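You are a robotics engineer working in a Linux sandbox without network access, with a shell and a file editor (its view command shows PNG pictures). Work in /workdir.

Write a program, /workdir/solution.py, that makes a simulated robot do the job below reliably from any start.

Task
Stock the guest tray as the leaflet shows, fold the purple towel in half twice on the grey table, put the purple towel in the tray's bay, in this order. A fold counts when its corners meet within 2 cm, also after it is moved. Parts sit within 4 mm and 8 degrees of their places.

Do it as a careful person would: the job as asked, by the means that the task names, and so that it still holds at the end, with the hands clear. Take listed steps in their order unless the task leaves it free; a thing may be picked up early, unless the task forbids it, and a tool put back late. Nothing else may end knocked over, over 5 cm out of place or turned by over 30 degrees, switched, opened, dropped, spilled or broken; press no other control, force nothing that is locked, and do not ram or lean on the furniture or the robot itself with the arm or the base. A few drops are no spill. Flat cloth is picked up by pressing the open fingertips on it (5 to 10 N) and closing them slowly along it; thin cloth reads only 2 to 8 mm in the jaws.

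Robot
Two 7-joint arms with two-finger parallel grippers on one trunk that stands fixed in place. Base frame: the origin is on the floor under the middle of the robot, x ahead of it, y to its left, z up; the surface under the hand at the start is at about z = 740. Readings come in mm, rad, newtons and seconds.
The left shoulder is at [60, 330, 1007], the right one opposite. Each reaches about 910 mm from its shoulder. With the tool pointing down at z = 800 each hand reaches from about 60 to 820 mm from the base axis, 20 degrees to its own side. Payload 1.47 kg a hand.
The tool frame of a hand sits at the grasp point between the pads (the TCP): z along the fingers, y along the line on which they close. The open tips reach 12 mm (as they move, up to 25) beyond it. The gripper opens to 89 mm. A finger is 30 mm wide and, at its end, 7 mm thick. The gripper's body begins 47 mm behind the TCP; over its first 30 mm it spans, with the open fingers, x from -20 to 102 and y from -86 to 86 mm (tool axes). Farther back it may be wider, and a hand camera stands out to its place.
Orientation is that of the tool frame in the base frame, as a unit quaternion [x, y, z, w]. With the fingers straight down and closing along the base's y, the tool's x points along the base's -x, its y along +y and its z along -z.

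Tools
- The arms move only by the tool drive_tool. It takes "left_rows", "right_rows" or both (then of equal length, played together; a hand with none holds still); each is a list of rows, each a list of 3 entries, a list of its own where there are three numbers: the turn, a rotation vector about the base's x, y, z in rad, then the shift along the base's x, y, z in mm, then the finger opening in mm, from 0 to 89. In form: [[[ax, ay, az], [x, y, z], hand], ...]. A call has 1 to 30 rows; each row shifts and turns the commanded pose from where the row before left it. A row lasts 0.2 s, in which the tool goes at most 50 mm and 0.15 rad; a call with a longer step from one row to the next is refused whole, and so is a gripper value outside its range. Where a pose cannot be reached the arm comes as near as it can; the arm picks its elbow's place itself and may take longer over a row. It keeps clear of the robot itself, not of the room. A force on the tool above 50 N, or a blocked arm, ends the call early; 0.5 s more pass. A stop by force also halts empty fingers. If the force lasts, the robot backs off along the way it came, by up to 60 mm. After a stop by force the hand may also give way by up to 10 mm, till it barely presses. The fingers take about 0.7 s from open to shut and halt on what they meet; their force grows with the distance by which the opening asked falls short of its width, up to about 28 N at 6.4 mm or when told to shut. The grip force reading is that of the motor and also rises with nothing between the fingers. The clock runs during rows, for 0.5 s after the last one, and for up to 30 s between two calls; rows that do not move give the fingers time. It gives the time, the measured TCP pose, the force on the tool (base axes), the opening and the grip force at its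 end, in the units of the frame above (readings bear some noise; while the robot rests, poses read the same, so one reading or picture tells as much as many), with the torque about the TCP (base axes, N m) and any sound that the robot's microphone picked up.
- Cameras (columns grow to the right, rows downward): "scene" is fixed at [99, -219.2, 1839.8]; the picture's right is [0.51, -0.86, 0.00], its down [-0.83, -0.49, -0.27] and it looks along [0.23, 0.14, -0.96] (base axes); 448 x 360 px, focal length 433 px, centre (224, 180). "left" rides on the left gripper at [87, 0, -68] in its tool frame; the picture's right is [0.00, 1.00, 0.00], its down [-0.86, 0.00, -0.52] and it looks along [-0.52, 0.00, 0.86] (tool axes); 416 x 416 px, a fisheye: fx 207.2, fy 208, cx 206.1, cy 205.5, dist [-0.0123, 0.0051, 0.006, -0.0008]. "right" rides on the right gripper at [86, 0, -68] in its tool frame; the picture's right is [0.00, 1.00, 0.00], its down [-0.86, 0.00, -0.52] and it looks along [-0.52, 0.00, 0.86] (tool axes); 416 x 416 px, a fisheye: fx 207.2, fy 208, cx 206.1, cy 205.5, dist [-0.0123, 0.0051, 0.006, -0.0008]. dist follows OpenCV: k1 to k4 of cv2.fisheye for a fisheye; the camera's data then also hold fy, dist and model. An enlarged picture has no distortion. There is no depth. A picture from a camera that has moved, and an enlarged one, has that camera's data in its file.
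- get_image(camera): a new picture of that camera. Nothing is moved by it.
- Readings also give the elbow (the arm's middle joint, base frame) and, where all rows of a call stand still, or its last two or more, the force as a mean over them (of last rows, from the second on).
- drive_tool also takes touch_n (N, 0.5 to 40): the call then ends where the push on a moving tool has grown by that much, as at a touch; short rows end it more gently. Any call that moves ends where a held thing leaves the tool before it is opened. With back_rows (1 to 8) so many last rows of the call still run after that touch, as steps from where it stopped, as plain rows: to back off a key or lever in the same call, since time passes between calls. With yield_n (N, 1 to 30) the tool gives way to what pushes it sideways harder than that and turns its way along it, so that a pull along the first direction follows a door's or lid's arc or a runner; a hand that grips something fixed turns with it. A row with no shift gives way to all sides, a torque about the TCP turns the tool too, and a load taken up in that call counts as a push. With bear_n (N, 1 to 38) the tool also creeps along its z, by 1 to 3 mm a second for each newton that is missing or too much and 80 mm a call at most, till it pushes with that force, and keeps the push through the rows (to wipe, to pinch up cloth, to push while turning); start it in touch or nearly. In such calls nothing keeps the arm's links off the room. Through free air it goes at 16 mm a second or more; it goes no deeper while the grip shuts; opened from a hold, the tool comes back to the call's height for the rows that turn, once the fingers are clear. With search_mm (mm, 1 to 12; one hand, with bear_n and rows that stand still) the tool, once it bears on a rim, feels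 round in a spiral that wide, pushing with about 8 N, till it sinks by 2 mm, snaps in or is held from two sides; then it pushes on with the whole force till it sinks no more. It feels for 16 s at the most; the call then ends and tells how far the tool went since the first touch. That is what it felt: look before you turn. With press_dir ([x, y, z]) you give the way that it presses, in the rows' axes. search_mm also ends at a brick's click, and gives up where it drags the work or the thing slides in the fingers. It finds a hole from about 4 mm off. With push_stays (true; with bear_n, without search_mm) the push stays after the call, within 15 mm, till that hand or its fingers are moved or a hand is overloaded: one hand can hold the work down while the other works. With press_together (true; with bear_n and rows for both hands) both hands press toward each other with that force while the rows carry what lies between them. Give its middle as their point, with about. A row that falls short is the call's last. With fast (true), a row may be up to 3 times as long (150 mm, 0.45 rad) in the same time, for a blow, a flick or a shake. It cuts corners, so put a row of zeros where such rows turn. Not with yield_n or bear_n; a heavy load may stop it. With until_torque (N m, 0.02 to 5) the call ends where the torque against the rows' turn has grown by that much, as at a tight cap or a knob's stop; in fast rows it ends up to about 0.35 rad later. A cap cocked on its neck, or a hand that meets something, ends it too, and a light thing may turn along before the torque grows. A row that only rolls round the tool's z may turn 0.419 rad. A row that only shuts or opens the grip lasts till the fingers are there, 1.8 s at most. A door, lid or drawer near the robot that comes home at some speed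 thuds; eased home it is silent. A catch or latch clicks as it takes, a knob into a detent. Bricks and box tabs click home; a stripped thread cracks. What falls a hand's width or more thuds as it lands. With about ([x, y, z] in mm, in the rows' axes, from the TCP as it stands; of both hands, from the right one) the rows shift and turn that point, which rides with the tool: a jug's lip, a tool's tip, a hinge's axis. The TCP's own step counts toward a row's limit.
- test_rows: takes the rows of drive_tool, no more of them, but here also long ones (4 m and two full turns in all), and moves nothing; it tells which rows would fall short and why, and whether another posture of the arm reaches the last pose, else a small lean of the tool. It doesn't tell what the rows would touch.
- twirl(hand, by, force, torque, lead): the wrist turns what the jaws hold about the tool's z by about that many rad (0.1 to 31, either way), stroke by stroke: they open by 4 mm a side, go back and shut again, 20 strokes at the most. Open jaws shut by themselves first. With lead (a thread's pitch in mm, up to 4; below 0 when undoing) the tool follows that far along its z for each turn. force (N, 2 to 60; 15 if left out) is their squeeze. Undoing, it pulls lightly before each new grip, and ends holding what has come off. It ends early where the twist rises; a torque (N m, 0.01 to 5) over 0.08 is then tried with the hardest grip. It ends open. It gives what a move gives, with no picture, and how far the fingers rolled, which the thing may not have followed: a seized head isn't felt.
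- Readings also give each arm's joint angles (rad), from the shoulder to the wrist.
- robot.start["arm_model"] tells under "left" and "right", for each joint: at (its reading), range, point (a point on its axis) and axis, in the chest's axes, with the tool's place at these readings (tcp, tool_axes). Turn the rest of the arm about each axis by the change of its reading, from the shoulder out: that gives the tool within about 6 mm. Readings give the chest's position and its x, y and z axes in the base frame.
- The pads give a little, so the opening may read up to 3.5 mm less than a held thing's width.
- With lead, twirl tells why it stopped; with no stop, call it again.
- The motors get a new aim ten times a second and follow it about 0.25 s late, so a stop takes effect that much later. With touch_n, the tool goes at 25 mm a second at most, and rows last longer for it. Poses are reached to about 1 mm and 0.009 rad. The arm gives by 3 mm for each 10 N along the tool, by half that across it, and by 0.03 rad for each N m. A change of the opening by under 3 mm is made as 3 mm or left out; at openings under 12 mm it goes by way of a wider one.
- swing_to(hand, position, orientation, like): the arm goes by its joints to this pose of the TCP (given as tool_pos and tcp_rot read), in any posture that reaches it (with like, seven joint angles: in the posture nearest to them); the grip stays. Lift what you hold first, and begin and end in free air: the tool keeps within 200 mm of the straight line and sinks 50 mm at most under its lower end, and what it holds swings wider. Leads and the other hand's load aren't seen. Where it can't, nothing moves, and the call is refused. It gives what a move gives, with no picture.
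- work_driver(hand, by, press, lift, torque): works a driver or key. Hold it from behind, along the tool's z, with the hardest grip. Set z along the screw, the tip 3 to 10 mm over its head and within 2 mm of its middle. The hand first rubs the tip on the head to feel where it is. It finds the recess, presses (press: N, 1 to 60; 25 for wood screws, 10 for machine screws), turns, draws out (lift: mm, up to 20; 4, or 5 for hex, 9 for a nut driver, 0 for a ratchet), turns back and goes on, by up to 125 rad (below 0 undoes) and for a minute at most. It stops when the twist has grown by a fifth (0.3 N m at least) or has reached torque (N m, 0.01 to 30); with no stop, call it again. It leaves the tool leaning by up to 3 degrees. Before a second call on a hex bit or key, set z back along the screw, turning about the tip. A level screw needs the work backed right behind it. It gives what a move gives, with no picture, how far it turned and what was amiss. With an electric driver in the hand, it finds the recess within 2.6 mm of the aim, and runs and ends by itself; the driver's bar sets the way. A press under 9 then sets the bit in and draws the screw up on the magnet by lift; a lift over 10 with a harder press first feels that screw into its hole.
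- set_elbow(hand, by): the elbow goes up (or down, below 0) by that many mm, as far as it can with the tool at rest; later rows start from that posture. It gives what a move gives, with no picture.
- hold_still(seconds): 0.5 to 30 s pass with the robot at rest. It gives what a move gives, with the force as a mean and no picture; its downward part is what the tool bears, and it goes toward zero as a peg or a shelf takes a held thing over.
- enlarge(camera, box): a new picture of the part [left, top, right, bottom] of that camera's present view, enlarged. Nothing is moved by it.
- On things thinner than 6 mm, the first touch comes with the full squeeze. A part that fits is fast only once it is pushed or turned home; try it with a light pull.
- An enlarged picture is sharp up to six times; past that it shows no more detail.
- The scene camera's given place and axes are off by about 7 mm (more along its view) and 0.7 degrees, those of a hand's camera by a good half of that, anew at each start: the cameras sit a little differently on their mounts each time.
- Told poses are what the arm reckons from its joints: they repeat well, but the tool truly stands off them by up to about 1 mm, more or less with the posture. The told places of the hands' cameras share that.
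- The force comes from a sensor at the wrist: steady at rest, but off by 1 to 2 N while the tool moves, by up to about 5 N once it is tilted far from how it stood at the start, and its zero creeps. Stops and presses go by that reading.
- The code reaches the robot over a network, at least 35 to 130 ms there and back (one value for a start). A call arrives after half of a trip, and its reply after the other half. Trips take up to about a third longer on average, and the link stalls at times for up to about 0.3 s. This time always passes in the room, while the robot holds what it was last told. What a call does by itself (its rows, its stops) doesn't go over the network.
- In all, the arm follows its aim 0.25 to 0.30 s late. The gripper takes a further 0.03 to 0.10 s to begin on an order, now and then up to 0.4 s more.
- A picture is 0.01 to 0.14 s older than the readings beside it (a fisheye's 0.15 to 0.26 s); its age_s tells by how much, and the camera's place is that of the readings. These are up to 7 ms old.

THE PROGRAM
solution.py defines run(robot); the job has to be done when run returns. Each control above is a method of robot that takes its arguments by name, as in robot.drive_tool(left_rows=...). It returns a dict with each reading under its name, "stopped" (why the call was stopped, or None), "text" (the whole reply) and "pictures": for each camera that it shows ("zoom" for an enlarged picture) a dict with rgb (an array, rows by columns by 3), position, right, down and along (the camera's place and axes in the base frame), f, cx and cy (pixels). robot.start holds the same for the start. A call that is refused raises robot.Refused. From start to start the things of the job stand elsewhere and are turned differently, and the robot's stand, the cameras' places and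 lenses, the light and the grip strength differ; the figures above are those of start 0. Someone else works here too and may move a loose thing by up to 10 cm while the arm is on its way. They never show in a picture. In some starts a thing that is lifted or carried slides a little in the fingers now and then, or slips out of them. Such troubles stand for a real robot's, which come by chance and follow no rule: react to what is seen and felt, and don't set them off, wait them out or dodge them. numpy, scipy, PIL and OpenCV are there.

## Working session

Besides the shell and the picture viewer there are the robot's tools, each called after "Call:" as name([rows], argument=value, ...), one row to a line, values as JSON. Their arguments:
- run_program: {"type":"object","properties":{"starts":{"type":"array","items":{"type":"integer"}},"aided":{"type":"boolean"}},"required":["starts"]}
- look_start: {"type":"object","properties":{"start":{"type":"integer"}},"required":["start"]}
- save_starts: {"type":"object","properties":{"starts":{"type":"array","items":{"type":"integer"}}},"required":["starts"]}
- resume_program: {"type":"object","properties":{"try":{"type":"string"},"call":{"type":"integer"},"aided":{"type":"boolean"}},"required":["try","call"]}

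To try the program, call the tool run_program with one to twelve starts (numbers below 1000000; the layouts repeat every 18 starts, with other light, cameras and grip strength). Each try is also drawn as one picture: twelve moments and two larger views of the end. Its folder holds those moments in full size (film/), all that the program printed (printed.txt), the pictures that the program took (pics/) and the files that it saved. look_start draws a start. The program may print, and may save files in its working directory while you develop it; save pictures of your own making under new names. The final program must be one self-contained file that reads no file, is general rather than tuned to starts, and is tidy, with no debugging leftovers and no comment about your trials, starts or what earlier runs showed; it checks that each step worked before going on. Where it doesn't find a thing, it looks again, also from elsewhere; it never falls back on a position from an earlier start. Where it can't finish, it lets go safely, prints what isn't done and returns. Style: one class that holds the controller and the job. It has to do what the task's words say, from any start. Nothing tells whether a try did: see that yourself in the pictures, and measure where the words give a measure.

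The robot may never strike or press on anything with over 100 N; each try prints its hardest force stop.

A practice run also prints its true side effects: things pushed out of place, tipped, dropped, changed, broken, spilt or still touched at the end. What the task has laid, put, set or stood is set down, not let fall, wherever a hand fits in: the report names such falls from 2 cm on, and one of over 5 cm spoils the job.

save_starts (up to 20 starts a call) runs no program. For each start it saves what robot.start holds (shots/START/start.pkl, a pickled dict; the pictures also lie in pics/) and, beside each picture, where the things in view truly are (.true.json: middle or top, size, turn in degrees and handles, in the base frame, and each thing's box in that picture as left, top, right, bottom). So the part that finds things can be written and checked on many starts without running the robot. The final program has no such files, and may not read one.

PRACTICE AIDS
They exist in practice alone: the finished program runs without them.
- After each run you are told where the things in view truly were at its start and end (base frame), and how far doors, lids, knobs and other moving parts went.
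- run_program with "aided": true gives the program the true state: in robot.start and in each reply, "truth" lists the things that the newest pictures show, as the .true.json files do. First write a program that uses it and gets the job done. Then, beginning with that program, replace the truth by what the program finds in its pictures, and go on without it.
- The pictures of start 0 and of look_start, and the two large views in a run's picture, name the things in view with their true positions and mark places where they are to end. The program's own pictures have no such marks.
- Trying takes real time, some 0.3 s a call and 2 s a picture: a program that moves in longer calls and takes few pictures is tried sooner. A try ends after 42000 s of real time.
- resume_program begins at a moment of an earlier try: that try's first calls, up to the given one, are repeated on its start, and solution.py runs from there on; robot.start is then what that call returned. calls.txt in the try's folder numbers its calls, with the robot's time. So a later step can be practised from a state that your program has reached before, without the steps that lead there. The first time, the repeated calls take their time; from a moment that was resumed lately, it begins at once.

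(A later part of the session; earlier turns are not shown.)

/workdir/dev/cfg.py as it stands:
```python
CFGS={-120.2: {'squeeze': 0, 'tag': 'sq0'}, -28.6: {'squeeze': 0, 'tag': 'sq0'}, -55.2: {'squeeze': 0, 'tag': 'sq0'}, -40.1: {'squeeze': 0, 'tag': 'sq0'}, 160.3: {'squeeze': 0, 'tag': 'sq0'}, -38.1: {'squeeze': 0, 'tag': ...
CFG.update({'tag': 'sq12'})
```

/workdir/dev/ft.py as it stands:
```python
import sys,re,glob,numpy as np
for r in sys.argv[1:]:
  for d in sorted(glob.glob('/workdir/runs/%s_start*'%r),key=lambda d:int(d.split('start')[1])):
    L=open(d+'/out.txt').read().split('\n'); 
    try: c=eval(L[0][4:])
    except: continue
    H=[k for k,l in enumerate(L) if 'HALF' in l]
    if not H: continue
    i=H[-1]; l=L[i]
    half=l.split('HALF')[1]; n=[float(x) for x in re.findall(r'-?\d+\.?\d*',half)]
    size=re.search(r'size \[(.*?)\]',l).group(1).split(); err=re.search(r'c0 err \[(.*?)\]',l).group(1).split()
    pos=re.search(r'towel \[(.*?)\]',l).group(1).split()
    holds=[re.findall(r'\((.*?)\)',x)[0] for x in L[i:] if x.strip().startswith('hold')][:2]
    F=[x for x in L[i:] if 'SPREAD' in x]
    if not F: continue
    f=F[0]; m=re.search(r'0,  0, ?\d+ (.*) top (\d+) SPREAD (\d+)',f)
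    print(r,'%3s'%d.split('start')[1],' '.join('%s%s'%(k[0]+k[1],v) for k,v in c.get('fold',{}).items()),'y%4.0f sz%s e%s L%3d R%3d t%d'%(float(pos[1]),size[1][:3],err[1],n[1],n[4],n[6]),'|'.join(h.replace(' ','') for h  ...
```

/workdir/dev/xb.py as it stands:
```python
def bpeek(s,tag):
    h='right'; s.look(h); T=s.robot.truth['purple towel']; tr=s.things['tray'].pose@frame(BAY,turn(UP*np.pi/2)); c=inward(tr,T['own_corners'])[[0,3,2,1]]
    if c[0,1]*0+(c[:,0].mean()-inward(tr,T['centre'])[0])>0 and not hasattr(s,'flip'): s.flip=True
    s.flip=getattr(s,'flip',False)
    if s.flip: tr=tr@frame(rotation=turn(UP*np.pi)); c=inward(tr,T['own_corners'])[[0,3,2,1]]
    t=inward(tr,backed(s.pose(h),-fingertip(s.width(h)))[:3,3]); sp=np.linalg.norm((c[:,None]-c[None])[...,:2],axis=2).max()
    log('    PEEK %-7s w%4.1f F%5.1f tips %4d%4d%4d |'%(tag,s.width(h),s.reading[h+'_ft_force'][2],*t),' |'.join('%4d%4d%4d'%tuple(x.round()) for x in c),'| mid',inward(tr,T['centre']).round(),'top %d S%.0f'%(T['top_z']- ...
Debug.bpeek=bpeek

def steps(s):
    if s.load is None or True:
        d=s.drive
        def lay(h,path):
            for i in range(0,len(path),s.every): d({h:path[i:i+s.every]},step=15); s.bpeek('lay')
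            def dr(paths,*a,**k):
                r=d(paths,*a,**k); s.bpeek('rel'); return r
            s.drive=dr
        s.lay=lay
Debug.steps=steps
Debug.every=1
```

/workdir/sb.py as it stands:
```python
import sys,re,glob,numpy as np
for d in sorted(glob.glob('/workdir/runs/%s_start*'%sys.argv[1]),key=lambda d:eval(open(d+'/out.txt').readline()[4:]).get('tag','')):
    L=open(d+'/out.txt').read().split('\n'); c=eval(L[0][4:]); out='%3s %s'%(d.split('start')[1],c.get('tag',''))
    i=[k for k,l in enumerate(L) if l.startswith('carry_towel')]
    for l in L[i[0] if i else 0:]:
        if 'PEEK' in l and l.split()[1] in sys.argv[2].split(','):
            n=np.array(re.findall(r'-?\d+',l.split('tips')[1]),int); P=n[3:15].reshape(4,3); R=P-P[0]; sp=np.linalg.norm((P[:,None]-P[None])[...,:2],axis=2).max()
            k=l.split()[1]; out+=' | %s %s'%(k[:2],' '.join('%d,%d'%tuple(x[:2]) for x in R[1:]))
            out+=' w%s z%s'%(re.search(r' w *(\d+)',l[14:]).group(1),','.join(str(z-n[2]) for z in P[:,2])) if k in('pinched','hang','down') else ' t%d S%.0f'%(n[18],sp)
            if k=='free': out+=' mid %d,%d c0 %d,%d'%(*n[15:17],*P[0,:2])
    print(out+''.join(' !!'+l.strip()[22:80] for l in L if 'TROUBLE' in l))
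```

Call:
run_program(starts=[0,2,3,4,6,7,8,9,11,14,15,17], aided=true)

```text
start 0: the program ran to its end; ended at 572 s after 282 calls; force stops 0; side effects: none; picture: runs/061_start0/film.png
truly, at the start (base frame, mm): bamboo guest tray middle [435.0, -358.0, 752.0], turned 82.0 degrees; white soap dish middle [317.0, 407.0, 758.0], turned -135.0 degrees; bamboo soap rack middle [438.0, 376.0, 753.0], turned -111.0 degrees; orange guest soap middle [297.0, 317.0, 762.0], turned -6.0 degrees; blue tooth mug middle [398.0, 227.0, 790.0], turned -92.0 degrees; green guest bottle middle [308.0, 241.0, 790.0], turned -2.0 degrees; pink guest bottle middle [328.0, 195.0, 790.0], turned 175.0 degrees; yellow guest bottle middle [390.0, 157.0, 790.0], turned -2.0 degrees; purple towel middle [426.0, 20.0, 743.0], its own corners [[256.0, 148.0, 754.0], [248.0, -98.0, 743.0], [592.0, -106.0, 743.0], [603.0, 136.0, 744.0]], 100% lying open; grey table top [645.0, -20.0, 740.0], turned -90.0 degrees; tray's bay top [428.0, -412.0, 747.0], turned 82.0 degrees; guest tray leaflet middle [712.0, -111.0, 873.0], turned -90.0 degrees; toiletries board middle [355.0, 289.0, 744.0], turned -92.0 degrees
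truly, at the end (base frame, mm): bamboo guest tray middle [435.0, -358.0, 752.0], turned 82.0 degrees; white soap dish middle [532.0, -282.0, 768.0], turned 82.0 degrees; bamboo soap rack middle [532.0, -283.0, 767.0], turned -98.0 degrees; orange guest soap middle [534.0, -284.0, 785.0], turned -98.0 degrees; blue tooth mug middle [453.0, -271.0, 788.0], turned -141.0 degrees; green guest bottle middle [381.0, -298.0, 788.0], turned -64.0 degrees; pink guest bottle middle [347.0, -257.0, 788.0], turned 130.0 degrees; yellow guest bottle middle [391.0, -228.0, 788.0], turned -40.0 degrees; purple towel middle [417.0, -413.0, 761.0], its own corners [[352.0, -349.0, 750.0], [357.0, -343.0, 772.0], [361.0, -336.0, 756.0], [354.0, -336.0, 750.0]], 27% lying open; grey table top [645.0, -20.0, 740.0], turned -90.0 degrees; tray's bay top [428.0, -412.0, 747.0], turned 82.0 degrees; toiletries board middle [356.0, 289.0, 744.0], turned -92.0 degrees

start 2: the program ran to its end; ended at 534 s after 268 calls; force stops 0; side effects: none; picture: runs/061_start2/film.png
truly, at the start (base frame, mm): bamboo guest tray middle [414.0, -373.0, 752.0], turned 180.0 degrees; white soap dish middle [302.0, 369.0, 758.0], turned 134.0 degrees; bamboo soap rack middle [401.0, 270.0, 753.0], turned -91.0 degrees; orange guest soap middle [308.0, 262.0, 762.0], turned -1.0 degrees; blue tooth mug middle [412.0, 176.0, 790.0], turned -144.0 degrees; green guest bottle middle [282.0, 205.0, 790.0], turned -107.0 degrees; pink guest bottle middle [285.0, 107.0, 790.0], turned 176.0 degrees; yellow guest bottle middle [333.0, 108.0, 790.0], turned 13.0 degrees; purple towel middle [410.0, -89.0, 743.0], its own corners [[235.0, 36.0, 743.0], [236.0, -212.0, 743.0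], [579.0, -209.0, 743.0], [584.0, 32.0, 744.0]], 100% lying open; grey table top [645.0, -70.0, 740.0], turned -90.0 degrees; tray's bay top [468.0, -374.0, 747.0], turned 180.0 degrees; toiletries board middle [353.0, 236.0, 744.0], turned -91.0 degrees; guest tray leaflet middle [712.0, -99.0, 873.0], turned -90.0 degrees
truly, at the end (base frame, mm): bamboo guest tray middle [414.0, -373.0, 752.0], turned 180.0 degrees; white soap dish middle [328.0, -288.0, 768.0], turned -1.0 degrees; bamboo soap rack middle [328.0, -287.0, 767.0], turned -180.0 degrees; orange guest soap middle [327.0, -286.0, 785.0], turned -1.0 degrees; blue tooth mug middle [327.0, -368.0, 788.0], turned 148.0 degrees; green guest bottle middle [361.0, -435.0, 788.0], turned 173.0 degrees; pink guest bottle middle [326.0, -475.0, 788.0], turned 78.0 degrees; yellow guest bottle middle [291.0, -435.0, 788.0], turned -73.0 degrees; purple towel middle [475.0, -371.0, 761.0], its own corners [[522.0, -296.0, 750.0], [521.0, -294.0, 776.0], [534.0, -296.0, 758.0], [531.0, -289.0, 753.0]], 27% lying open; grey table top [645.0, -70.0, 740.0], turned -90.0 degrees; tray's bay top [468.0, -374.0, 747.0], turned 180.0 degrees; toiletries board middle [353.0, 236.0, 744.0], turned -91.0 degrees

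start 3: the program ran to its end; ended at 735 s after 399 calls; force stops 0; side effects: none; picture: runs/061_start3/film.png
truly, at the start (base frame, mm): bamboo guest tray middle [410.0, -400.0, 752.0], turned 61.0 degrees; white soap dish middle [412.0, 488.0, 758.0], turned 86.0 degrees; bamboo soap rack middle [403.0, 376.0, 753.0], turned -84.0 degrees; orange guest soap middle [320.0, 336.0, 762.0], turned 154.0 degrees; blue tooth mug middle [410.0, 281.0, 790.0], turned -84.0 degrees; green guest bottle middle [295.0, 434.0, 790.0], turned 158.0 degrees; pink guest bottle middle [343.0, 239.0, 790.0], turned 56.0 degrees; yellow guest bottle middle [440.0, 211.0, 790.0], turned -11.0 degrees; purple towel middle [443.0, 58.0, 744.0], its own corners [[267.0, 177.0, 751.0], [273.0, -70.0, 743.0], [614.0, -57.0, 752.0], [612.0, 184.0, 750.0]], 100% lying open; grey table top [645.0, 30.0, 740.0], turned -90.0 degrees; tray's bay top [383.0, -447.0, 747.0], turned 61.0 degrees; toiletries board middle [359.0, 336.0, 744.0], turned -84.0 degrees; guest tray leaflet middle [710.0, -20.0, 873.0], turned -90.0 degrees
truly, at the end (base frame, mm): bamboo guest tray middle [410.0, -400.0, 752.0], turned 61.0 degrees; white soap dish middle [527.0, -365.0, 768.0], turned 61.0 degrees; bamboo soap rack middle [528.0, -365.0, 767.0], turned 62.0 degrees; orange guest soap middle [525.0, -364.0, 785.0], turned -119.0 degrees; blue tooth mug middle [456.0, -326.0, 788.0], turned 161.0 degrees; green guest bottle middle [381.0, -324.0, 788.0], turned 56.0 degrees; pink guest bottle middle [363.0, -274.0, 788.0], turned -4.0 degrees; yellow guest bottle middle [416.0, -262.0, 788.0], turned -59.0 degrees; purple towel middle [359.0, 58.0, 752.0], its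 own corners [[271.0, 107.0, 743.0], [281.0, 109.0, 767.0], [278.0, 121.0, 753.0], [275.0, 115.0, 747.0]], 28% lying open; grey table top [645.0, 30.0, 740.0], turned -90.0 degrees; tray's bay top [383.0, -447.0, 747.0], turned 61.0 degrees; toiletries board middle [359.0, 336.0, 744.0], turned -84.0 degrees
Not done: put the towel in the bay (the towel is not stowed: stopped in row 13 (left hand): the arm was blocked (forearm on something outside); the commanded pose is now the measured one).

start 4: the program ran to its end; ended at 764 s after 383 calls; force stops 0; side effects: none; picture: runs/061_start4/film.png
truly, at the start (base frame, mm): bamboo guest tray middle [454.0, -364.0, 752.0], turned -94.0 degrees; white soap dish middle [285.0, 385.0, 758.0], turned 141.0 degrees; bamboo soap rack middle [441.0, 402.0, 753.0], turned 159.0 degrees; orange guest soap middle [314.0, 290.0, 762.0], turned 82.0 degrees; blue tooth mug middle [434.0, 211.0, 790.0], turned -103.0 degrees; green guest bottle middle [271.0, 225.0, 790.0], turned 128.0 degrees; pink guest bottle middle [351.0, 210.0, 763.0], turned -14.0 degrees; yellow guest bottle middle [439.0, 99.0, 786.0], turned 3.0 degrees; purple towel middle [409.0, 6.0, 744.0], its own corners [[270.0, 164.0, 753.0], [216.0, -76.0, 743.0], [547.0, -149.0, 743.0], [596.0, 85.0, 744.0]], 99% lying open; grey table top [645.0, -70.0, 740.0], turned -90.0 degrees; tray's bay top [458.0, -309.0, 747.0], turned -94.0 degrees; guest tray leaflet middle [710.0, -120.0, 873.0], turned -90.0 degrees; toiletries board middle [353.0, 278.0, 744.0], turned -91.0 degrees
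truly, at the end (base frame, mm): bamboo guest tray middle [454.0, -364.0, 752.0], turned -94.0 degrees; white soap dish middle [363.0, -445.0, 768.0], turned -94.0 degrees; bamboo soap rack middle [366.0, -444.0, 767.0], turned 85.0 degrees; orange guest soap middle [364.0, -445.0, 785.0], turned -94.0 degrees; blue tooth mug middle [444.0, -450.0, 788.0], turned -175.0 degrees; green guest bottle middle [512.0, -420.0, 788.0], turned -52.0 degrees; pink guest bottle middle [550.0, -460.0, 788.0], turned -62.0 degrees; yellow guest bottle middle [507.0, -491.0, 788.0], turned -65.0 degrees; purple towel middle [453.0, -307.0, 762.0], its own corners [[383.0, -253.0, 750.0], [380.0, -249.0, 776.0], [384.0, -240.0, 757.0], [381.0, -245.0, 753.0]], 27% lying open; grey table top [645.0, -70.0, 740.0], turned -90.0 degrees; tray's bay top [458.0, -309.0, 747.0], turned -94.0 degrees; toiletries board middle [354.0, 278.0, 744.0], turned -91.0 degrees

start 6: the program ran to its end; ended at 514 s after 275 calls; force stops 0; side effects: none; picture: runs/061_start6/film.png
truly, at the start (base frame, mm): bamboo guest tray middle [457.0, -470.0, 752.0], turned -85.0 degrees; white soap dish middle [419.0, 293.0, 758.0], turned -161.0 degrees; bamboo soap rack middle [309.0, 304.0, 750.0], turned -78.0 degrees; orange guest soap middle [355.0, 185.0, 762.0], turned 0.0 degrees; blue tooth mug middle [463.0, 112.0, 790.0], turned -104.0 degrees; green guest bottle middle [346.0, 83.0, 790.0], turned -167.0 degrees; pink guest bottle middle [371.0, 11.0, 790.0], turned -77.0 degrees; yellow guest bottle middle [430.0, -54.0, 758.0], turned 0.0 degrees; purple towel middle [466.0, -153.0, 743.0], its own corners [[302.0, -15.0, 743.0], [283.0, -262.0, 743.0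], [625.0, -286.0, 743.0], [649.0, -46.0, 744.0]], 100% lying open; grey table top [695.0, -170.0, 740.0], turned -90.0 degrees; tray's bay top [453.0, -415.0, 747.0], turned -85.0 degrees; toiletries board middle [400.0, 160.0, 744.0], turned -90.0 degrees
truly, at the end (base frame, mm): bamboo guest tray middle [457.0, -470.0, 752.0], turned -85.0 degrees; white soap dish middle [379.0, -565.0, 768.0], turned 95.0 degrees; bamboo soap rack middle [379.0, -563.0, 767.0], turned 94.0 degrees; orange guest soap middle [379.0, -564.0, 785.0], turned -86.0 degrees; blue tooth mug middle [460.0, -557.0, 788.0], turned -176.0 degrees; green guest bottle middle [523.0, -517.0, 788.0], turned 118.0 degrees; pink guest bottle middle [565.0, -549.0, 788.0], turned -149.0 degrees; yellow guest bottle middle [529.0, -588.0, 788.0], turned -86.0 degrees; purple towel middle [455.0, -416.0, 762.0], its own corners [[528.0, -458.0, 750.0], [527.0, -472.0, 771.0], [532.0, -475.0, 754.0], [530.0, -470.0, 750.0]], 27% lying open; grey table top [695.0, -170.0, 740.0], turned -90.0 degrees; tray's bay top [453.0, -415.0, 747.0], turned -85.0 degrees; toiletries board middle [400.0, 160.0, 744.0], turned -90.0 degrees

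start 7: the program ran to its end; ended at 658 s after 322 calls; force stops 0; side effects: none; picture: runs/061_start7/film.png
truly, at the start (base frame, mm): bamboo guest tray middle [421.0, -399.0, 752.0], turned 83.0 degrees; white soap dish middle [412.0, 462.0, 757.0], turned 143.0 degrees; bamboo soap rack middle [432.0, 352.0, 753.0], turned 112.0 degrees; orange guest soap middle [315.0, 331.0, 762.0], turned 0.0 degrees; blue tooth mug middle [406.0, 247.0, 790.0], turned -90.0 degrees; green guest bottle middle [255.0, 388.0, 781.0], turned 140.0 degrees; pink guest bottle middle [334.0, 211.0, 790.0], turned 12.0 degrees; yellow guest bottle middle [399.0, 89.0, 758.0], turned -175.0 degrees; purple towel middle [406.0, 30.0, 744.0], its own corners [[262.0, 184.0, 751.0], [212.0, -58.0, 742.0], [550.0, -120.0, 743.0], [599.0, 117.0, 744.0]], 100% lying open; grey table top [645.0, -20.0, 740.0], turned -90.0 degrees; tray's bay top [414.0, -453.0, 747.0], turned 83.0 degrees; guest tray leaflet middle [710.0, -70.0, 873.0], turned -90.0 degrees; toiletries board middle [360.0, 306.0, 744.0], turned -90.0 degrees
truly, at the end (base frame, mm): bamboo guest tray middle [420.0, -399.0, 752.0], turned 83.0 degrees; white soap dish middle [515.0, -322.0, 768.0], turned 83.0 degrees; bamboo soap rack middle [517.0, -321.0, 767.0], turned 83.0 degrees; orange guest soap middle [519.0, -321.0, 785.0], turned -96.0 degrees; blue tooth mug middle [437.0, -312.0, 788.0], turned -150.0 degrees; green guest bottle middle [365.0, -340.0, 788.0], turned 49.0 degrees; pink guest bottle middle [330.0, -300.0, 788.0], turned -43.0 degrees; yellow guest bottle middle [372.0, -270.0, 788.0], turned 148.0 degrees; purple towel middle [409.0, -452.0, 762.0],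 its own corners [[340.0, -394.0, 750.0], [351.0, -381.0, 772.0], [352.0, -378.0, 753.0], [341.0, -382.0, 750.0]], 27% lying open; grey table top [645.0, -20.0, 740.0], turned -90.0 degrees; tray's bay top [414.0, -453.0, 747.0], turned 83.0 degrees; toiletries board middle [360.0, 306.0, 744.0], turned -90.0 degrees

start 8: the program ran to its end; ended at 340 s after 172 calls; force stops 0; side effects: none; picture: runs/061_start8/film.png
truly, at the start (base frame, mm): bamboo guest tray middle [472.0, -346.0, 752.0], turned 112.0 degrees; white soap dish middle [387.0, 452.0, 758.0], turned -107.0 degrees; bamboo soap rack middle [448.0, 345.0, 753.0], turned -90.0 degrees; orange guest soap middle [307.0, 332.0, 760.0], turned -1.0 degrees; blue tooth mug middle [445.0, 250.0, 790.0], turned -90.0 degrees; green guest bottle middle [531.0, 173.0, 754.0], turned 92.0 degrees; pink guest bottle middle [362.0, 268.0, 790.0], turned -133.0 degrees; yellow guest bottle middle [440.0, 180.0, 790.0], turned 0.0 degrees; purple towel middle [499.0, -6.0, 744.0], its own corners [[326.0, 119.0, 743.0], [325.0, -129.0, 743.0], [665.0, -127.0, 754.0], [668.0, 114.0, 760.0]], 100% lying open; grey table top [695.0, -20.0, 740.0], turned -90.0 degrees; tray's bay top [492.0, -397.0, 747.0], turned 112.0 degrees; toiletries board middle [400.0, 310.0, 744.0], turned -90.0 degrees; guest tray leaflet middle [760.0, -70.0, 873.0], turned -90.0 degrees
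truly, at the end (base frame, mm): bamboo guest tray middle [472.0, -346.0, 752.0], turned 112.0 degrees; white soap dish middle [518.0, -233.0, 768.0], turned 112.0 degrees; bamboo soap rack middle [521.0, -235.0, 767.0], turned 113.0 degrees; orange guest soap middle [307.0, 332.0, 760.0], turned -1.0 degrees; blue tooth mug middle [445.0, 250.0, 790.0], turned -90.0 degrees; green guest bottle middle [531.0, 173.0, 754.0], turned 92.0 degrees; pink guest bottle middle [362.0, 268.0, 790.0], turned -133.0 degrees; yellow guest bottle middle [440.0, 180.0, 790.0], turned 0.0 degrees; purple towel middle [498.0, -4.0, 744.0], its own corners [[325.0, 122.0, 743.0], [325.0, -124.0, 743.0], [663.0, -129.0, 751.0], [668.0, 114.0, 760.0]], 100% lying open; grey table top [695.0, -20.0, 740.0], turned -90.0 degrees; tray's bay top [492.0, -397.0, 747.0], turned 112.0 degrees; toiletries board middle [400.0, 310.0, 744.0], turned -90.0 degrees
Not done: stock the tray, fold the towel, put the towel in the bay (the rack is not in its place: the fingers met something at the rack).

start 9: the program ran to its end; ended at 639 s after 318 calls; force stops 0; side effects: none; picture: runs/061_start9/film.png
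truly, at the start (base frame, mm): bamboo guest tray middle [474.0, -427.0, 752.0], turned -167.0 degrees; white soap dish middle [362.0, 419.0, 756.0], turned -152.0 degrees; bamboo soap rack middle [448.0, 295.0, 753.0], turned -90.0 degrees; orange guest soap middle [324.0, 279.0, 762.0], turned -144.0 degrees; blue tooth mug middle [445.0, 200.0, 790.0], turned -90.0 degrees; green guest bottle middle [412.0, 34.0, 758.0], turned -178.0 degrees; pink guest bottle middle [526.0, 362.0, 754.0], turned -90.0 degrees; yellow guest bottle middle [460.0, 116.0, 795.0], turned 76.0 degrees; purple towel middle [474.0, 0.0, 744.0], its own corners [[321.0, 145.0, 753.0], [286.0, -99.0, 743.0], [625.0, -142.0, 743.0], [659.0, 97.0, 744.0]], 100% lying open; grey table top [695.0, -70.0, 740.0], turned -90.0 degrees; tray's bay top [527.0, -415.0, 747.0], turned -167.0 degrees; guest tray leaflet middle [760.0, -120.0, 873.0], turned -90.0 degrees; toiletries board middle [400.0, 260.0, 744.0], turned -90.0 degrees
truly, at the end (base frame, mm): bamboo guest tray middle [474.0, -429.0, 752.0], turned -167.0 degrees; white soap dish middle [369.0, -365.0, 768.0], turned -168.0 degrees; bamboo soap rack middle [370.0, -366.0, 767.0], turned -167.0 degrees; orange guest soap middle [369.0, -363.0, 785.0], turned -168.0 degrees; blue tooth mug middle [388.0, -444.0, 788.0], turned -165.0 degrees; green guest bottle middle [438.0, -500.0, 788.0], turned 141.0 degrees; pink guest bottle middle [411.0, -548.0, 788.0], turned 0.0 degrees; yellow guest bottle middle [368.0, -517.0, 788.0], turned -9.0 degrees; purple towel middle [526.0, -410.0, 762.0], its own corners [[561.0, -325.0, 750.0], [561.0, -326.0, 774.0], [574.0, -328.0, 758.0], [569.0, -321.0, 753.0]], 27% lying open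; grey table top [695.0, -70.0, 740.0], turned -90.0 degrees; tray's bay top [527.0, -417.0, 747.0], turned -167.0 degrees; toiletries board middle [400.0, 260.0, 744.0], turned -90.0 degrees

start 11: the program ran to its end; ended at 636 s after 328 calls; force stops 0; side effects: none; picture: runs/061_start11/film.png
truly, at the start (base frame, mm): bamboo guest tray middle [435.0, -423.0, 752.0], turned 92.0 degrees; white soap dish middle [287.0, 382.0, 758.0], turned -88.0 degrees; bamboo soap rack middle [407.0, 295.0, 753.0], turned -86.0 degrees; orange guest soap middle [314.0, 279.0, 762.0], turned 4.0 degrees; blue tooth mug middle [409.0, 200.0, 790.0], turned -86.0 degrees; green guest bottle middle [235.0, 162.0, 754.0], turned -81.0 degrees; pink guest bottle middle [345.0, 157.0, 790.0], turned 177.0 degrees; yellow guest bottle middle [435.0, 383.0, 790.0], turned -37.0 degrees; purple towel middle [452.0, -45.0, 744.0], its own corners [[276.0, 76.0, 743.0], [282.0, -172.0, 743.0], [618.0, -161.0, 760.0], [618.0, 80.0, 760.0]], 100% lying open; grey table top [645.0, -70.0, 740.0], turned -90.0 degrees; tray's bay top [437.0, -478.0, 747.0], turned 92.0 degrees; toiletries board middle [361.0, 257.0, 744.0], turned -86.0 degrees; guest tray leaflet middle [710.0, -120.0, 873.0], turned -90.0 degrees
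truly, at the end (base frame, mm): bamboo guest tray middle [435.0, -423.0, 752.0], turned 92.0 degrees; white soap dish middle [517.0, -332.0, 768.0], turned 92.0 degrees; bamboo soap rack middle [517.0, -332.0, 767.0], turned -88.0 degrees; orange guest soap middle [515.0, -332.0, 785.0], turned -87.0 degrees; blue tooth mug middle [438.0, -335.0, 788.0], turned -149.0 degrees; green guest bottle middle [371.0, -373.0, 788.0], turned -117.0 degrees; pink guest bottle middle [330.0, -339.0, 788.0], turned 124.0 degrees; yellow guest bottle middle [369.0, -303.0, 788.0], turned -106.0 degrees; purple towel middle [444.0, -478.0, 761.0], its own corners [[518.0, -522.0, 750.0], [524.0, -522.0, 774.0], [518.0, -539.0, 757.0], [522.0, -534.0, 752.0]], 27% lying open; grey table top [645.0, -70.0, 740.0], turned -90.0 degrees; tray's bay top [437.0, -478.0, 747.0], turned 92.0 degrees; toiletries board middle [361.0, 257.0, 744.0], turned -86.0 degrees

start 14: the program ran to its end; ended at 346 s after 159 calls; force stops 0; side effects: pressed on wall north with the arm or base; picture: runs/061_start14/film.png
truly, at the start (base frame, mm): bamboo guest tray middle [429.0, -344.0, 752.0], turned -104.0 degrees; white soap dish middle [301.0, 403.0, 758.0], turned -65.0 degrees; bamboo soap rack middle [439.0, 322.0, 750.0], turned -93.0 degrees; orange guest soap middle [351.0, 281.0, 762.0], turned 32.0 degrees; blue tooth mug middle [395.0, 200.0, 790.0], turned -90.0 degrees; green guest bottle middle [335.0, 204.0, 790.0], turned -14.0 degrees; pink guest bottle middle [381.0, 125.0, 790.0], turned -70.0 degrees; yellow guest bottle middle [482.0, 122.0, 754.0], turned 90.0 degrees; purple towel middle [438.0, -35.0, 743.0], its own corners [[271.0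, 98.0, 743.0], [259.0, -150.0, 743.0], [602.0, -163.0, 743.0], [616.0, 77.0, 753.0]], 100% lying open; grey table top [645.0, -70.0, 740.0], turned -90.0 degrees; tray's bay top [442.0, -291.0, 747.0], turned -104.0 degrees; toiletries board middle [350.0, 260.0, 744.0], turned -90.0 degrees; guest tray leaflet middle [711.0, -104.0, 873.0], turned -90.0 degrees
truly, at the end (base frame, mm): bamboo guest tray middle [429.0, -344.0, 752.0], turned -104.0 degrees; white soap dish middle [325.0, -407.0, 768.0], turned -104.0 degrees; bamboo soap rack middle [406.0, 15.0, 750.0], turned 180.0 degrees; orange guest soap middle [351.0, 281.0, 762.0], turned 32.0 degrees; blue tooth mug middle [395.0, 200.0, 790.0], turned -90.0 degrees; green guest bottle middle [335.0, 204.0, 790.0], turned -14.0 degrees; pink guest bottle middle [381.0, 125.0, 790.0], turned -70.0 degrees; yellow guest bottle middle [482.0, 122.0, 754.0], turned 90.0 degrees; purple towel middle [440.0, -35.0, 743.0], its own corners [[275.0, 98.0, 743.0], [260.0, -148.0, 743.0], [602.0, -163.0, 743.0], [616.0, 77.0, 753.0]], 100% lying open; grey table top [645.0, -70.0, 740.0], turned -90.0 degrees; tray's bay top [442.0, -291.0, 747.0], turned -104.0 degrees; toiletries board middle [350.0, 260.0, 744.0], turned -90.0 degrees
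Not done: stock the tray, fold the towel, put the towel in the bay (the rack is not in its place: stopped in row 3 (left hand): the arm was blocked; the commanded pose is now the measured one).
The left hand is not parked (stopped in row 3 (left hand): the arm was blocked (forearm on something outside); the commanded pose is now the measured one).

start 15: the program ran to its end; ended at 657 s after 346 calls; force stops 0; side effects: none; picture: runs/061_start15/film.png
truly, at the start (base frame, mm): bamboo guest tray middle [405.0, -239.0, 752.0], turned -104.0 degrees; white soap dish middle [342.0, 504.0, 758.0], turned -149.0 degrees; bamboo soap rack middle [441.0, 434.0, 753.0], turned -74.0 degrees; orange guest soap middle [316.0, 405.0, 762.0], turned -2.0 degrees; blue tooth mug middle [387.0, 331.0, 790.0], turned 90.0 degrees; green guest bottle middle [324.0, 317.0, 790.0], turned -95.0 degrees; pink guest bottle middle [283.0, 254.0, 790.0], turned 4.0 degrees; yellow guest bottle middle [379.0, 185.0, 754.0], turned 177.0 degrees; purple towel middle [446.0, 14.0, 746.0], its own corners [[268.0, 132.0, 743.0], [287.0, -113.0, 756.0], [614.0, -101.0, 753.0], [613.0, 140.0, 753.0]], 97% lying open; grey table top [645.0, 30.0, 740.0], turned -90.0 degrees; tray's bay top [418.0, -187.0, 747.0], turned -104.0 degrees; toiletries board middle [360.0, 378.0, 744.0], turned -92.0 degrees; guest tray leaflet middle [710.0, -20.0, 873.0], turned -90.0 degrees
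truly, at the end (base frame, mm): bamboo guest tray middle [401.0, -242.0, 752.0], turned -104.0 degrees; white soap dish middle [295.0, -307.0, 768.0], turned 76.0 degrees; bamboo soap rack middle [297.0, -307.0, 767.0], turned -104.0 degrees; orange guest soap middle [297.0, -307.0, 785.0], turned -104.0 degrees; blue tooth mug middle [375.0, -326.0, 788.0], turned -55.0 degrees; green guest bottle middle [449.0, -306.0, 788.0], turned 161.0 degrees; pink guest bottle middle [479.0, -351.0, 788.0], turned -72.0 degrees; yellow guest bottle middle [431.0, -376.0, 788.0], turned 115.0 degrees; purple towel middle [407.0, -185.0, 761.0], its own corners [[345.0, -115.0, 750.0], [344.0, -120.0, 774.0], [357.0, -108.0, 760.0], [348.0, -107.0, 754.0]], 28% lying open; grey table top [645.0, 30.0, 740.0], turned -90.0 degrees; tray's bay top [414.0, -189.0, 747.0], turned -104.0 degrees; toiletries board middle [360.0, 378.0, 744.0], turned -92.0 degrees

start 17: the program ran to its end; ended at 592 s after 311 calls; force stops 0; side effects: none; picture: runs/061_start17/film.png
truly, at the start (base frame, mm): bamboo guest tray middle [460.0, -461.0, 752.0], turned 6.0 degrees; white soap dish middle [328.0, 403.0, 758.0], turned 161.0 degrees; bamboo soap rack middle [476.0, 386.0, 753.0], turned 23.0 degrees; orange guest soap middle [392.0, 319.0, 762.0], turned 168.0 degrees; blue tooth mug middle [471.0, 238.0, 790.0], turned -79.0 degrees; green guest bottle middle [473.0, 168.0, 790.0], turned -174.0 degrees; pink guest bottle middle [319.0, 116.0, 754.0], turned 102.0 degrees; yellow guest bottle middle [413.0, 167.0, 790.0], turned 47.0 degrees; purple towel middle [490.0, -85.0, 743.0], its own corners [[314.0, 37.0, 743.0], [318.0, -211.0, 743.0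], [660.0, -202.0, 744.0], [661.0, 38.0, 748.0]], 100% lying open; grey table top [695.0, -70.0, 740.0], turned -90.0 degrees; tray's bay top [406.0, -466.0, 747.0], turned 6.0 degrees; toiletries board middle [416.0, 288.0, 744.0], turned -79.0 degrees; guest tray leaflet middle [760.0, -120.0, 873.0], turned -90.0 degrees
truly, at the end (base frame, mm): bamboo guest tray middle [460.0, -461.0, 752.0], turned 6.0 degrees; white soap dish middle [557.0, -537.0, 768.0], turned 6.0 degrees; bamboo soap rack middle [557.0, -535.0, 767.0], turned -173.0 degrees; orange guest soap middle [557.0, -535.0, 785.0], turned 6.0 degrees; blue tooth mug middle [549.0, -457.0, 788.0], turned -133.0 degrees; green guest bottle middle [507.0, -394.0, 788.0], turned 128.0 degrees; pink guest bottle middle [538.0, -350.0, 788.0], turned 138.0 degrees; yellow guest bottle middle [577.0, -387.0, 788.0], turned -14.0 degrees; purple towel middle [402.0, -459.0, 762.0], its own corners [[448.0, -381.0, 750.0], [455.0, -384.0, 773.0], [464.0, -385.0, 757.0], [462.0, -383.0, 751.0]], 26% lying open; grey table top [695.0, -70.0, 740.0], turned -90.0 degrees; tray's bay top [406.0, -466.0, 747.0], turned 6.0 degrees; toiletries board middle [416.0, 288.0, 744.0], turned -79.0 degrees
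```

```bash
cd /workdir && python3 dev/ft.py 061 | cut -c5-; sed -i "s/if l.startswith('carry_towel')/if l.strip().startswith('carry_towel')/; s/for l in L if 'TROUBLE' in l/for l in L[i[0] if i else 0:] if 'TROUBLE' in l/" sb.py; python3 sb.py 061 before,pinched,free | cut -c1-220; for s in 0 2 3 4 6 7 8 9 11 14 15 17; do echo "== $s $(tail -1 runs/061_start$s/out.txt)"; grep -E "TROUBLE|sound" runs/061_start$s/out.txt | cut -c1-130 | uniq -c; done
```

```text
  0  y   2 sz251 e7.1 L  8 R 14 t16 8.0,27.5,773|7.2,25.1,792 >   4,  7, 6   7, 14,11  10,  4,26 S 16
  2  y -69 sz250 e6.7 L  6 R  9 t16 14.0,12.1,770|13.2,7.6,794 >   0,  7, 8  10, 14,13  10,  1,27 S 18
  3  y   3 sz251 e6.6 L  8 R 13 t16 8.0,25.9,772|7.2,24.1,794 >   4,  7, 7   7, 13,13   9,  1,27 S 16
  4  y  -9 sz253 e8.4 L  9 R 15 t23 14.4,9.0,770|12.0,2.8,793 >   8,  8, 6  12, 15,10  10,  7,27 S 20
  6  y-151 sz256 e9.4 L 11 R 17 t20 8.0,24.9,772|7.2,21.8,793 >   2, 11, 6   4, 19,10  14, 15,27 S 21
  7  y  -6 sz253 e9. L  9 R 14 t16 13.7,7.5,770|11.7,1.8,795 >   5,  9, 8  13, 16,12  18,  8,28 S 21
  9  y -24 sz252 e5.3 L  6 R  7 t16 14.0,7.4,771|12.0,1.7,794 >   3,  6, 8  11, 12,14  10, -1,27 S 17
 11  y -44 sz250 e9.6 L  8 R 12 t19 8.4,24.9,771|7.1,22.4,793 >   2,  8, 7   7, 16,13  10,  5,26 S 18
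 15  y  93 sz249 e4.2 L  5 R 11 t17 11.9,26.5,772|11.6,25.1,794 >   2,  6, 8  11, 11,14   8, -2,27 S 16
 17  y -82 sz251 e7.4 L  8 R 14 t18 14.0,7.0,770|11.5,1.6,794 >   3,  8, 8   9, 14,13  14,  4,27 S 17
  6 sq0 | be 3,12 5,19 14,15 t36 S21 | pi 8,9 11,16 14,18 w11 z1,2,9,49 | fr -1,12 -3,18 2,14 t36 S18 mid -3,0 c0 -72,48
  0 sq0 | be 5,8 8,16 11,5 t36 S18 | pi 6,8 10,14 13,16 w12 z1,5,10,51 | fr 0,13 7,14 4,7 t30 S16 mid -10,-3 c0 -83,52
  3 sq0 !!r('stopped in row 13 (left hand): the arm was blocked (for !!r('stopped in row 13 (left hand): the arm was blocked (for !!r('stopped in row 13 (left hand): the arm was blocked (for !!r('the towel is not stowed:
 11 sq0 | be 3,8 9,16 11,4 t33 S18 | pi 7,8 11,17 9,13 w11 z2,7,14,51 | fr -4,12 0,17 -6,1 t32 S17 mid -6,2 c0 -78,48
 15 sq0 | be 2,5 11,10 8,-3 t36 S15 | pi 2,6 6,12 3,4 w11 z3,8,21,53 | fr 1,9 10,10 1,-5 t33 S17 mid -8,2 c0 -85,55
  8 sq0 !!r('the fingers met something at the rack') !!r('the fingers met something at the rack') !!r('stopped in row 2 (right hand): the held thing left the  !!r('the fingers met something at the rack') !!r('the fingers
 17 sq12 | be 3,8 9,13 14,4 t33 S16 | pi 4,7 9,14 13,14 w11 z0,8,22,48 | fr 3,14 5,16 3,7 t36 S17 mid -7,-4 c0 -80,49
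 14 sq12 !!r('stopped in row 4 (left hand): the arm was blocked; the  !!r('stopped in row 3 (left hand): the arm was blocked; the  !!r('stopped in row 3 (left hand): the arm was blocked; the  !!r('the rack is not in its 
  7 sq12 | be 5,10 13,16 18,9 t36 S21 | pi 5,9 11,19 12,16 w11 z1,7,12,48 | fr 0,12 10,17 9,14 t32 S20 mid -4,0 c0 -79,50
  4 sq12 | be 10,8 13,16 11,6 t40 S21 | pi 13,10 18,19 17,14 w12 z-2,2,9,52 | fr -2,8 0,13 -3,4 t31 S13 mid -6,3 c0 -80,51
  2 sq12 | be 0,8 9,15 11,2 t32 S17 | pi 1,6 9,16 7,10 w11 z2,8,17,48 | fr -7,9 0,12 -2,-1 t35 S13 mid -2,7 c0 -77,53
  9 sq12 | be 4,6 11,12 10,-2 t31 S16 | pi 4,6 9,14 4,4 w12 z3,7,12,51 | fr -2,9 6,12 1,0 t32 S13 mid -7,0 c0 -82,53
== 0 END t572 calls 282 pics 89 cpu 109 left bulges 517 528
== 2 END t534 calls 268 pics 87 cpu 107 left bulges 447 505
      1   !! TROUBLE RuntimeError('stopped in row 5 (right hand): the held thing left the tool; the commanded pose is now the measured one
== 3 END t735 calls 399 pics 121 cpu 122 left bulges 657 619
      1   !! TROUBLE RuntimeError('stopped in row 3 (left hand): the held thing left the tool; the commanded pose is now the measured one'
      2   !! TROUBLE RuntimeError('stopped in row 13 (left hand): the arm was blocked (forearm on something outside); the commanded pose i
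      2   !! TROUBLE RuntimeError('stopped in row 12 (left hand): the arm was blocked (forearm on something outside); the commanded pose i
      2   !! TROUBLE RuntimeError('stopped in row 13 (left hand): the arm was blocked (forearm on something outside); the commanded pose i
      1   !! TROUBLE RuntimeError('stopped in row 12 (left hand): the arm was blocked (forearm on something outside); the commanded pose i
      3   !! TROUBLE RuntimeError('stopped in row 13 (left hand): the arm was blocked (forearm on something outside); the commanded pose i
      1   !! TROUBLE RuntimeError('the towel is not stowed: stopped in row 13 (left hand): the arm was blocked (forearm on something outsi
== 4 END t764 calls 383 pics 107 cpu 115 left bulges 552 527
      1   !! TROUBLE RuntimeError('the soap is not between the fingers')
      1   !! TROUBLE RuntimeError('stopped in row 6 (right hand): the held thing left the tool; the commanded pose is now the measured one
== 6 END t514 calls 275 pics 86 cpu 100 left bulges 424 439
== 7 END t658 calls 322 pics 97 cpu 111 left bulges 529 573
      1   !! TROUBLE RuntimeError('stopped in row 6 (right hand): the held thing left the tool; the commanded pose is now the measured one
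== 8 END t340 calls 172 pics 52 cpu 91 left bulges 475 519
      2   !! TROUBLE RuntimeError('the fingers met something at the rack')
      1   !! TROUBLE RuntimeError('stopped in row 2 (right hand): the held thing left the tool; the commanded pose is now the measured one
      3   !! TROUBLE RuntimeError('the fingers met something at the rack')
      1   !! TROUBLE RuntimeError('the rack is not in its place: the fingers met something at the rack')
== 9 END t639 calls 318 pics 96 cpu 106 left bulges 552 496
      1   !! TROUBLE RuntimeError('stopped in row 6 (right hand): the held thing left the tool; the commanded pose is now the measured one
== 11 END t636 calls 328 pics 104 cpu 119 left bulges 506 506
== 14 END t346 calls 159 pics 39 cpu 89 left bulges 593 469
      1   !! TROUBLE RuntimeError('stopped in row 4 (left hand): the arm was blocked; the commanded pose is now the measured one')
      2   !! TROUBLE RuntimeError('stopped in row 3 (left hand): the arm was blocked; the commanded pose is now the measured one')
      1   !! TROUBLE RuntimeError('the rack is not in its place: stopped in row 3 (left hand): the arm was blocked; the commanded pose is 
== 15 END t657 calls 346 pics 102 cpu 106 left bulges 584 579
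== 17 END t592 calls 311 pics 93 cpu 105 left bulges 557 519
      1   !! TROUBLE RuntimeError('stopped in row 5 (right hand): the held thing left the tool; the commanded pose is now the measured one
```

```bash
cd /workdir && ls && wc -l src/*.py && cat build.sh && cat mk.py && cat dev/ed.py
```

```text
__pycache__
b1.py
b2.py
b3.py
build.sh
cv.sh
dev
exp1.py
last.sh
last1.sh
lg.sh
mk.py
mont.py
pics
runs
sb.py
shots
show.sh
sm.py
solution.py
src
src_v1
src_v10
src_v11
src_v2
src_v3
src_v4
src_v5
src_v6
src_v7
src_v8
src_v9
start0
v
vw.sh
x1.py
  140 src/a_geometry.py
   67 src/b_models.py
  197 src/c_vision.py
  289 src/d_find.py
  227 src/d_plan.py
   81 src/e_cloth.py
  664 src/f_job.py
 1665 total
#!/bin/bash
# build.sh [extra files]: joins the sources (and dev extras) into solution.py
cd /workdir; cat src/[a-f]_*.py "$@" > solution.py; python3 -m py_compile solution.py && wc -l solution.py
import pickle,subprocess
def mk(cfgs={},default={},extra=[]):
    D={}
    for n,c in cfgs.items():
        p=pickle.load(open('/workdir/shots/%d/start.pkl'%n,'rb'))['pictures']['scene']['position']; k=round(float(p[0]+p[1]),1); assert k not in D; D[k]=c
    open('/workdir/dev/cfg.py','w').write('CFGS=%r\nCFG.update(%r)\n'%(D,default))
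    subprocess.run(['/workdir/build.sh','dev/debug.py',*extra,'dev/cfg.py']); print(list(cfgs))

def res(run,before,steps,**cfg):
    """dev build that goes on from the last call before a traced step of an earlier try"""
    import re,base64
    L=open('/workdir/runs/%s/out.txt'%run).read().split('\n'); i=[k for k,l in enumerate(L) if l.strip().startswith(before)][0]
    call=int(re.search(r' c(\d+) ',L[i]).group(1)); n=[int(re.search(r'pic(\d+)',l).group(1)) for l in L[:i] if re.search(r'pic\d',l)][-1]
    f=open('/workdir/runs/%s/views.pkl'%run,'rb'); D=[pickle.load(f) for _ in range(n+2)]
    S=dict(things=D[-1]['things'],brink=230 if D[-1]['things']['leaflet'][0,3]<640 else 280,**{d['hand']:(d['correction'],d['grey']) for d in D})
    cfg=dict(cfg,steps=steps,towel=1,state=base64.b64encode(pickle.dumps(S,2)).decode())
    open('/workdir/dev/cfg.py','w').write('CFGS={}\nCFG.update(%r)\n'%cfg)
    subprocess.run(['/workdir/build.sh','dev/debug.py','dev/cfg.py'],stdout=subprocess.DEVNULL); print('call',call)

def xp(run,call,code,**cfg):
    """dev build that runs some code from a call of an earlier try on"""
    import base64,textwrap
    n=sum(1 for l in open('/workdir/runs/%s/calls.txt'%run) if l.split()[0].isdigit() and int(l.split()[0])<=call and l.split()[-1] in('get_image','enlarge'))
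    f=open('/workdir/runs/%s/views.pkl'%run,'rb'); D=[pickle.load(f) for _ in range(n)]
    S=dict(things=D[-1]['things'],brink=230 if D[-1]['things']['leaflet'][0,3]<640 else 280,**{d['hand']:(d['correction'],d['grey']) for d in D})
    cfg=dict(cfg,steps=['xp'],towel=1,watch=1,state=base64.b64encode(pickle.dumps(S,2)).decode())
    open('/workdir/dev/cfg.py','w').write('CFGS={}\nCFG.update(%r)\ndef xp(s):\n    s.openings={h:(0.0 if s.width(h)<22 else s.width(h)) for h in HANDS}; T=s.things["towel"]; ahead,left=T.pose[:3,0],T.pose[:3,1]; h="right"\n%s\nDebug.xp=xp\n'%(cfg,textwrap.indent(textwrap.dedent(code),'    ')))
    subprocess.run(['/workdir/build.sh','dev/debug.py','dev/xb.py','dev/cfg.py'],stdout=subprocess.DEVNULL)
def sub(f,a,b):
    s=open(f).read(); assert s.count(a)==1,(f,a,s.count(a)); open(f,'w').write(s.replace(a,b))
def between(f,a,b,new):
    s=open(f).read(); i=s.index(a); j=s.index(b,i); open(f,'w').write(s[:i]+new+s[j:])
A,B,C,D,P,E,F=['/workdir/src/'+n+'.py' for n in 'a_geometry b_models c_vision d_find d_plan e_cloth f_job'.split()]
```

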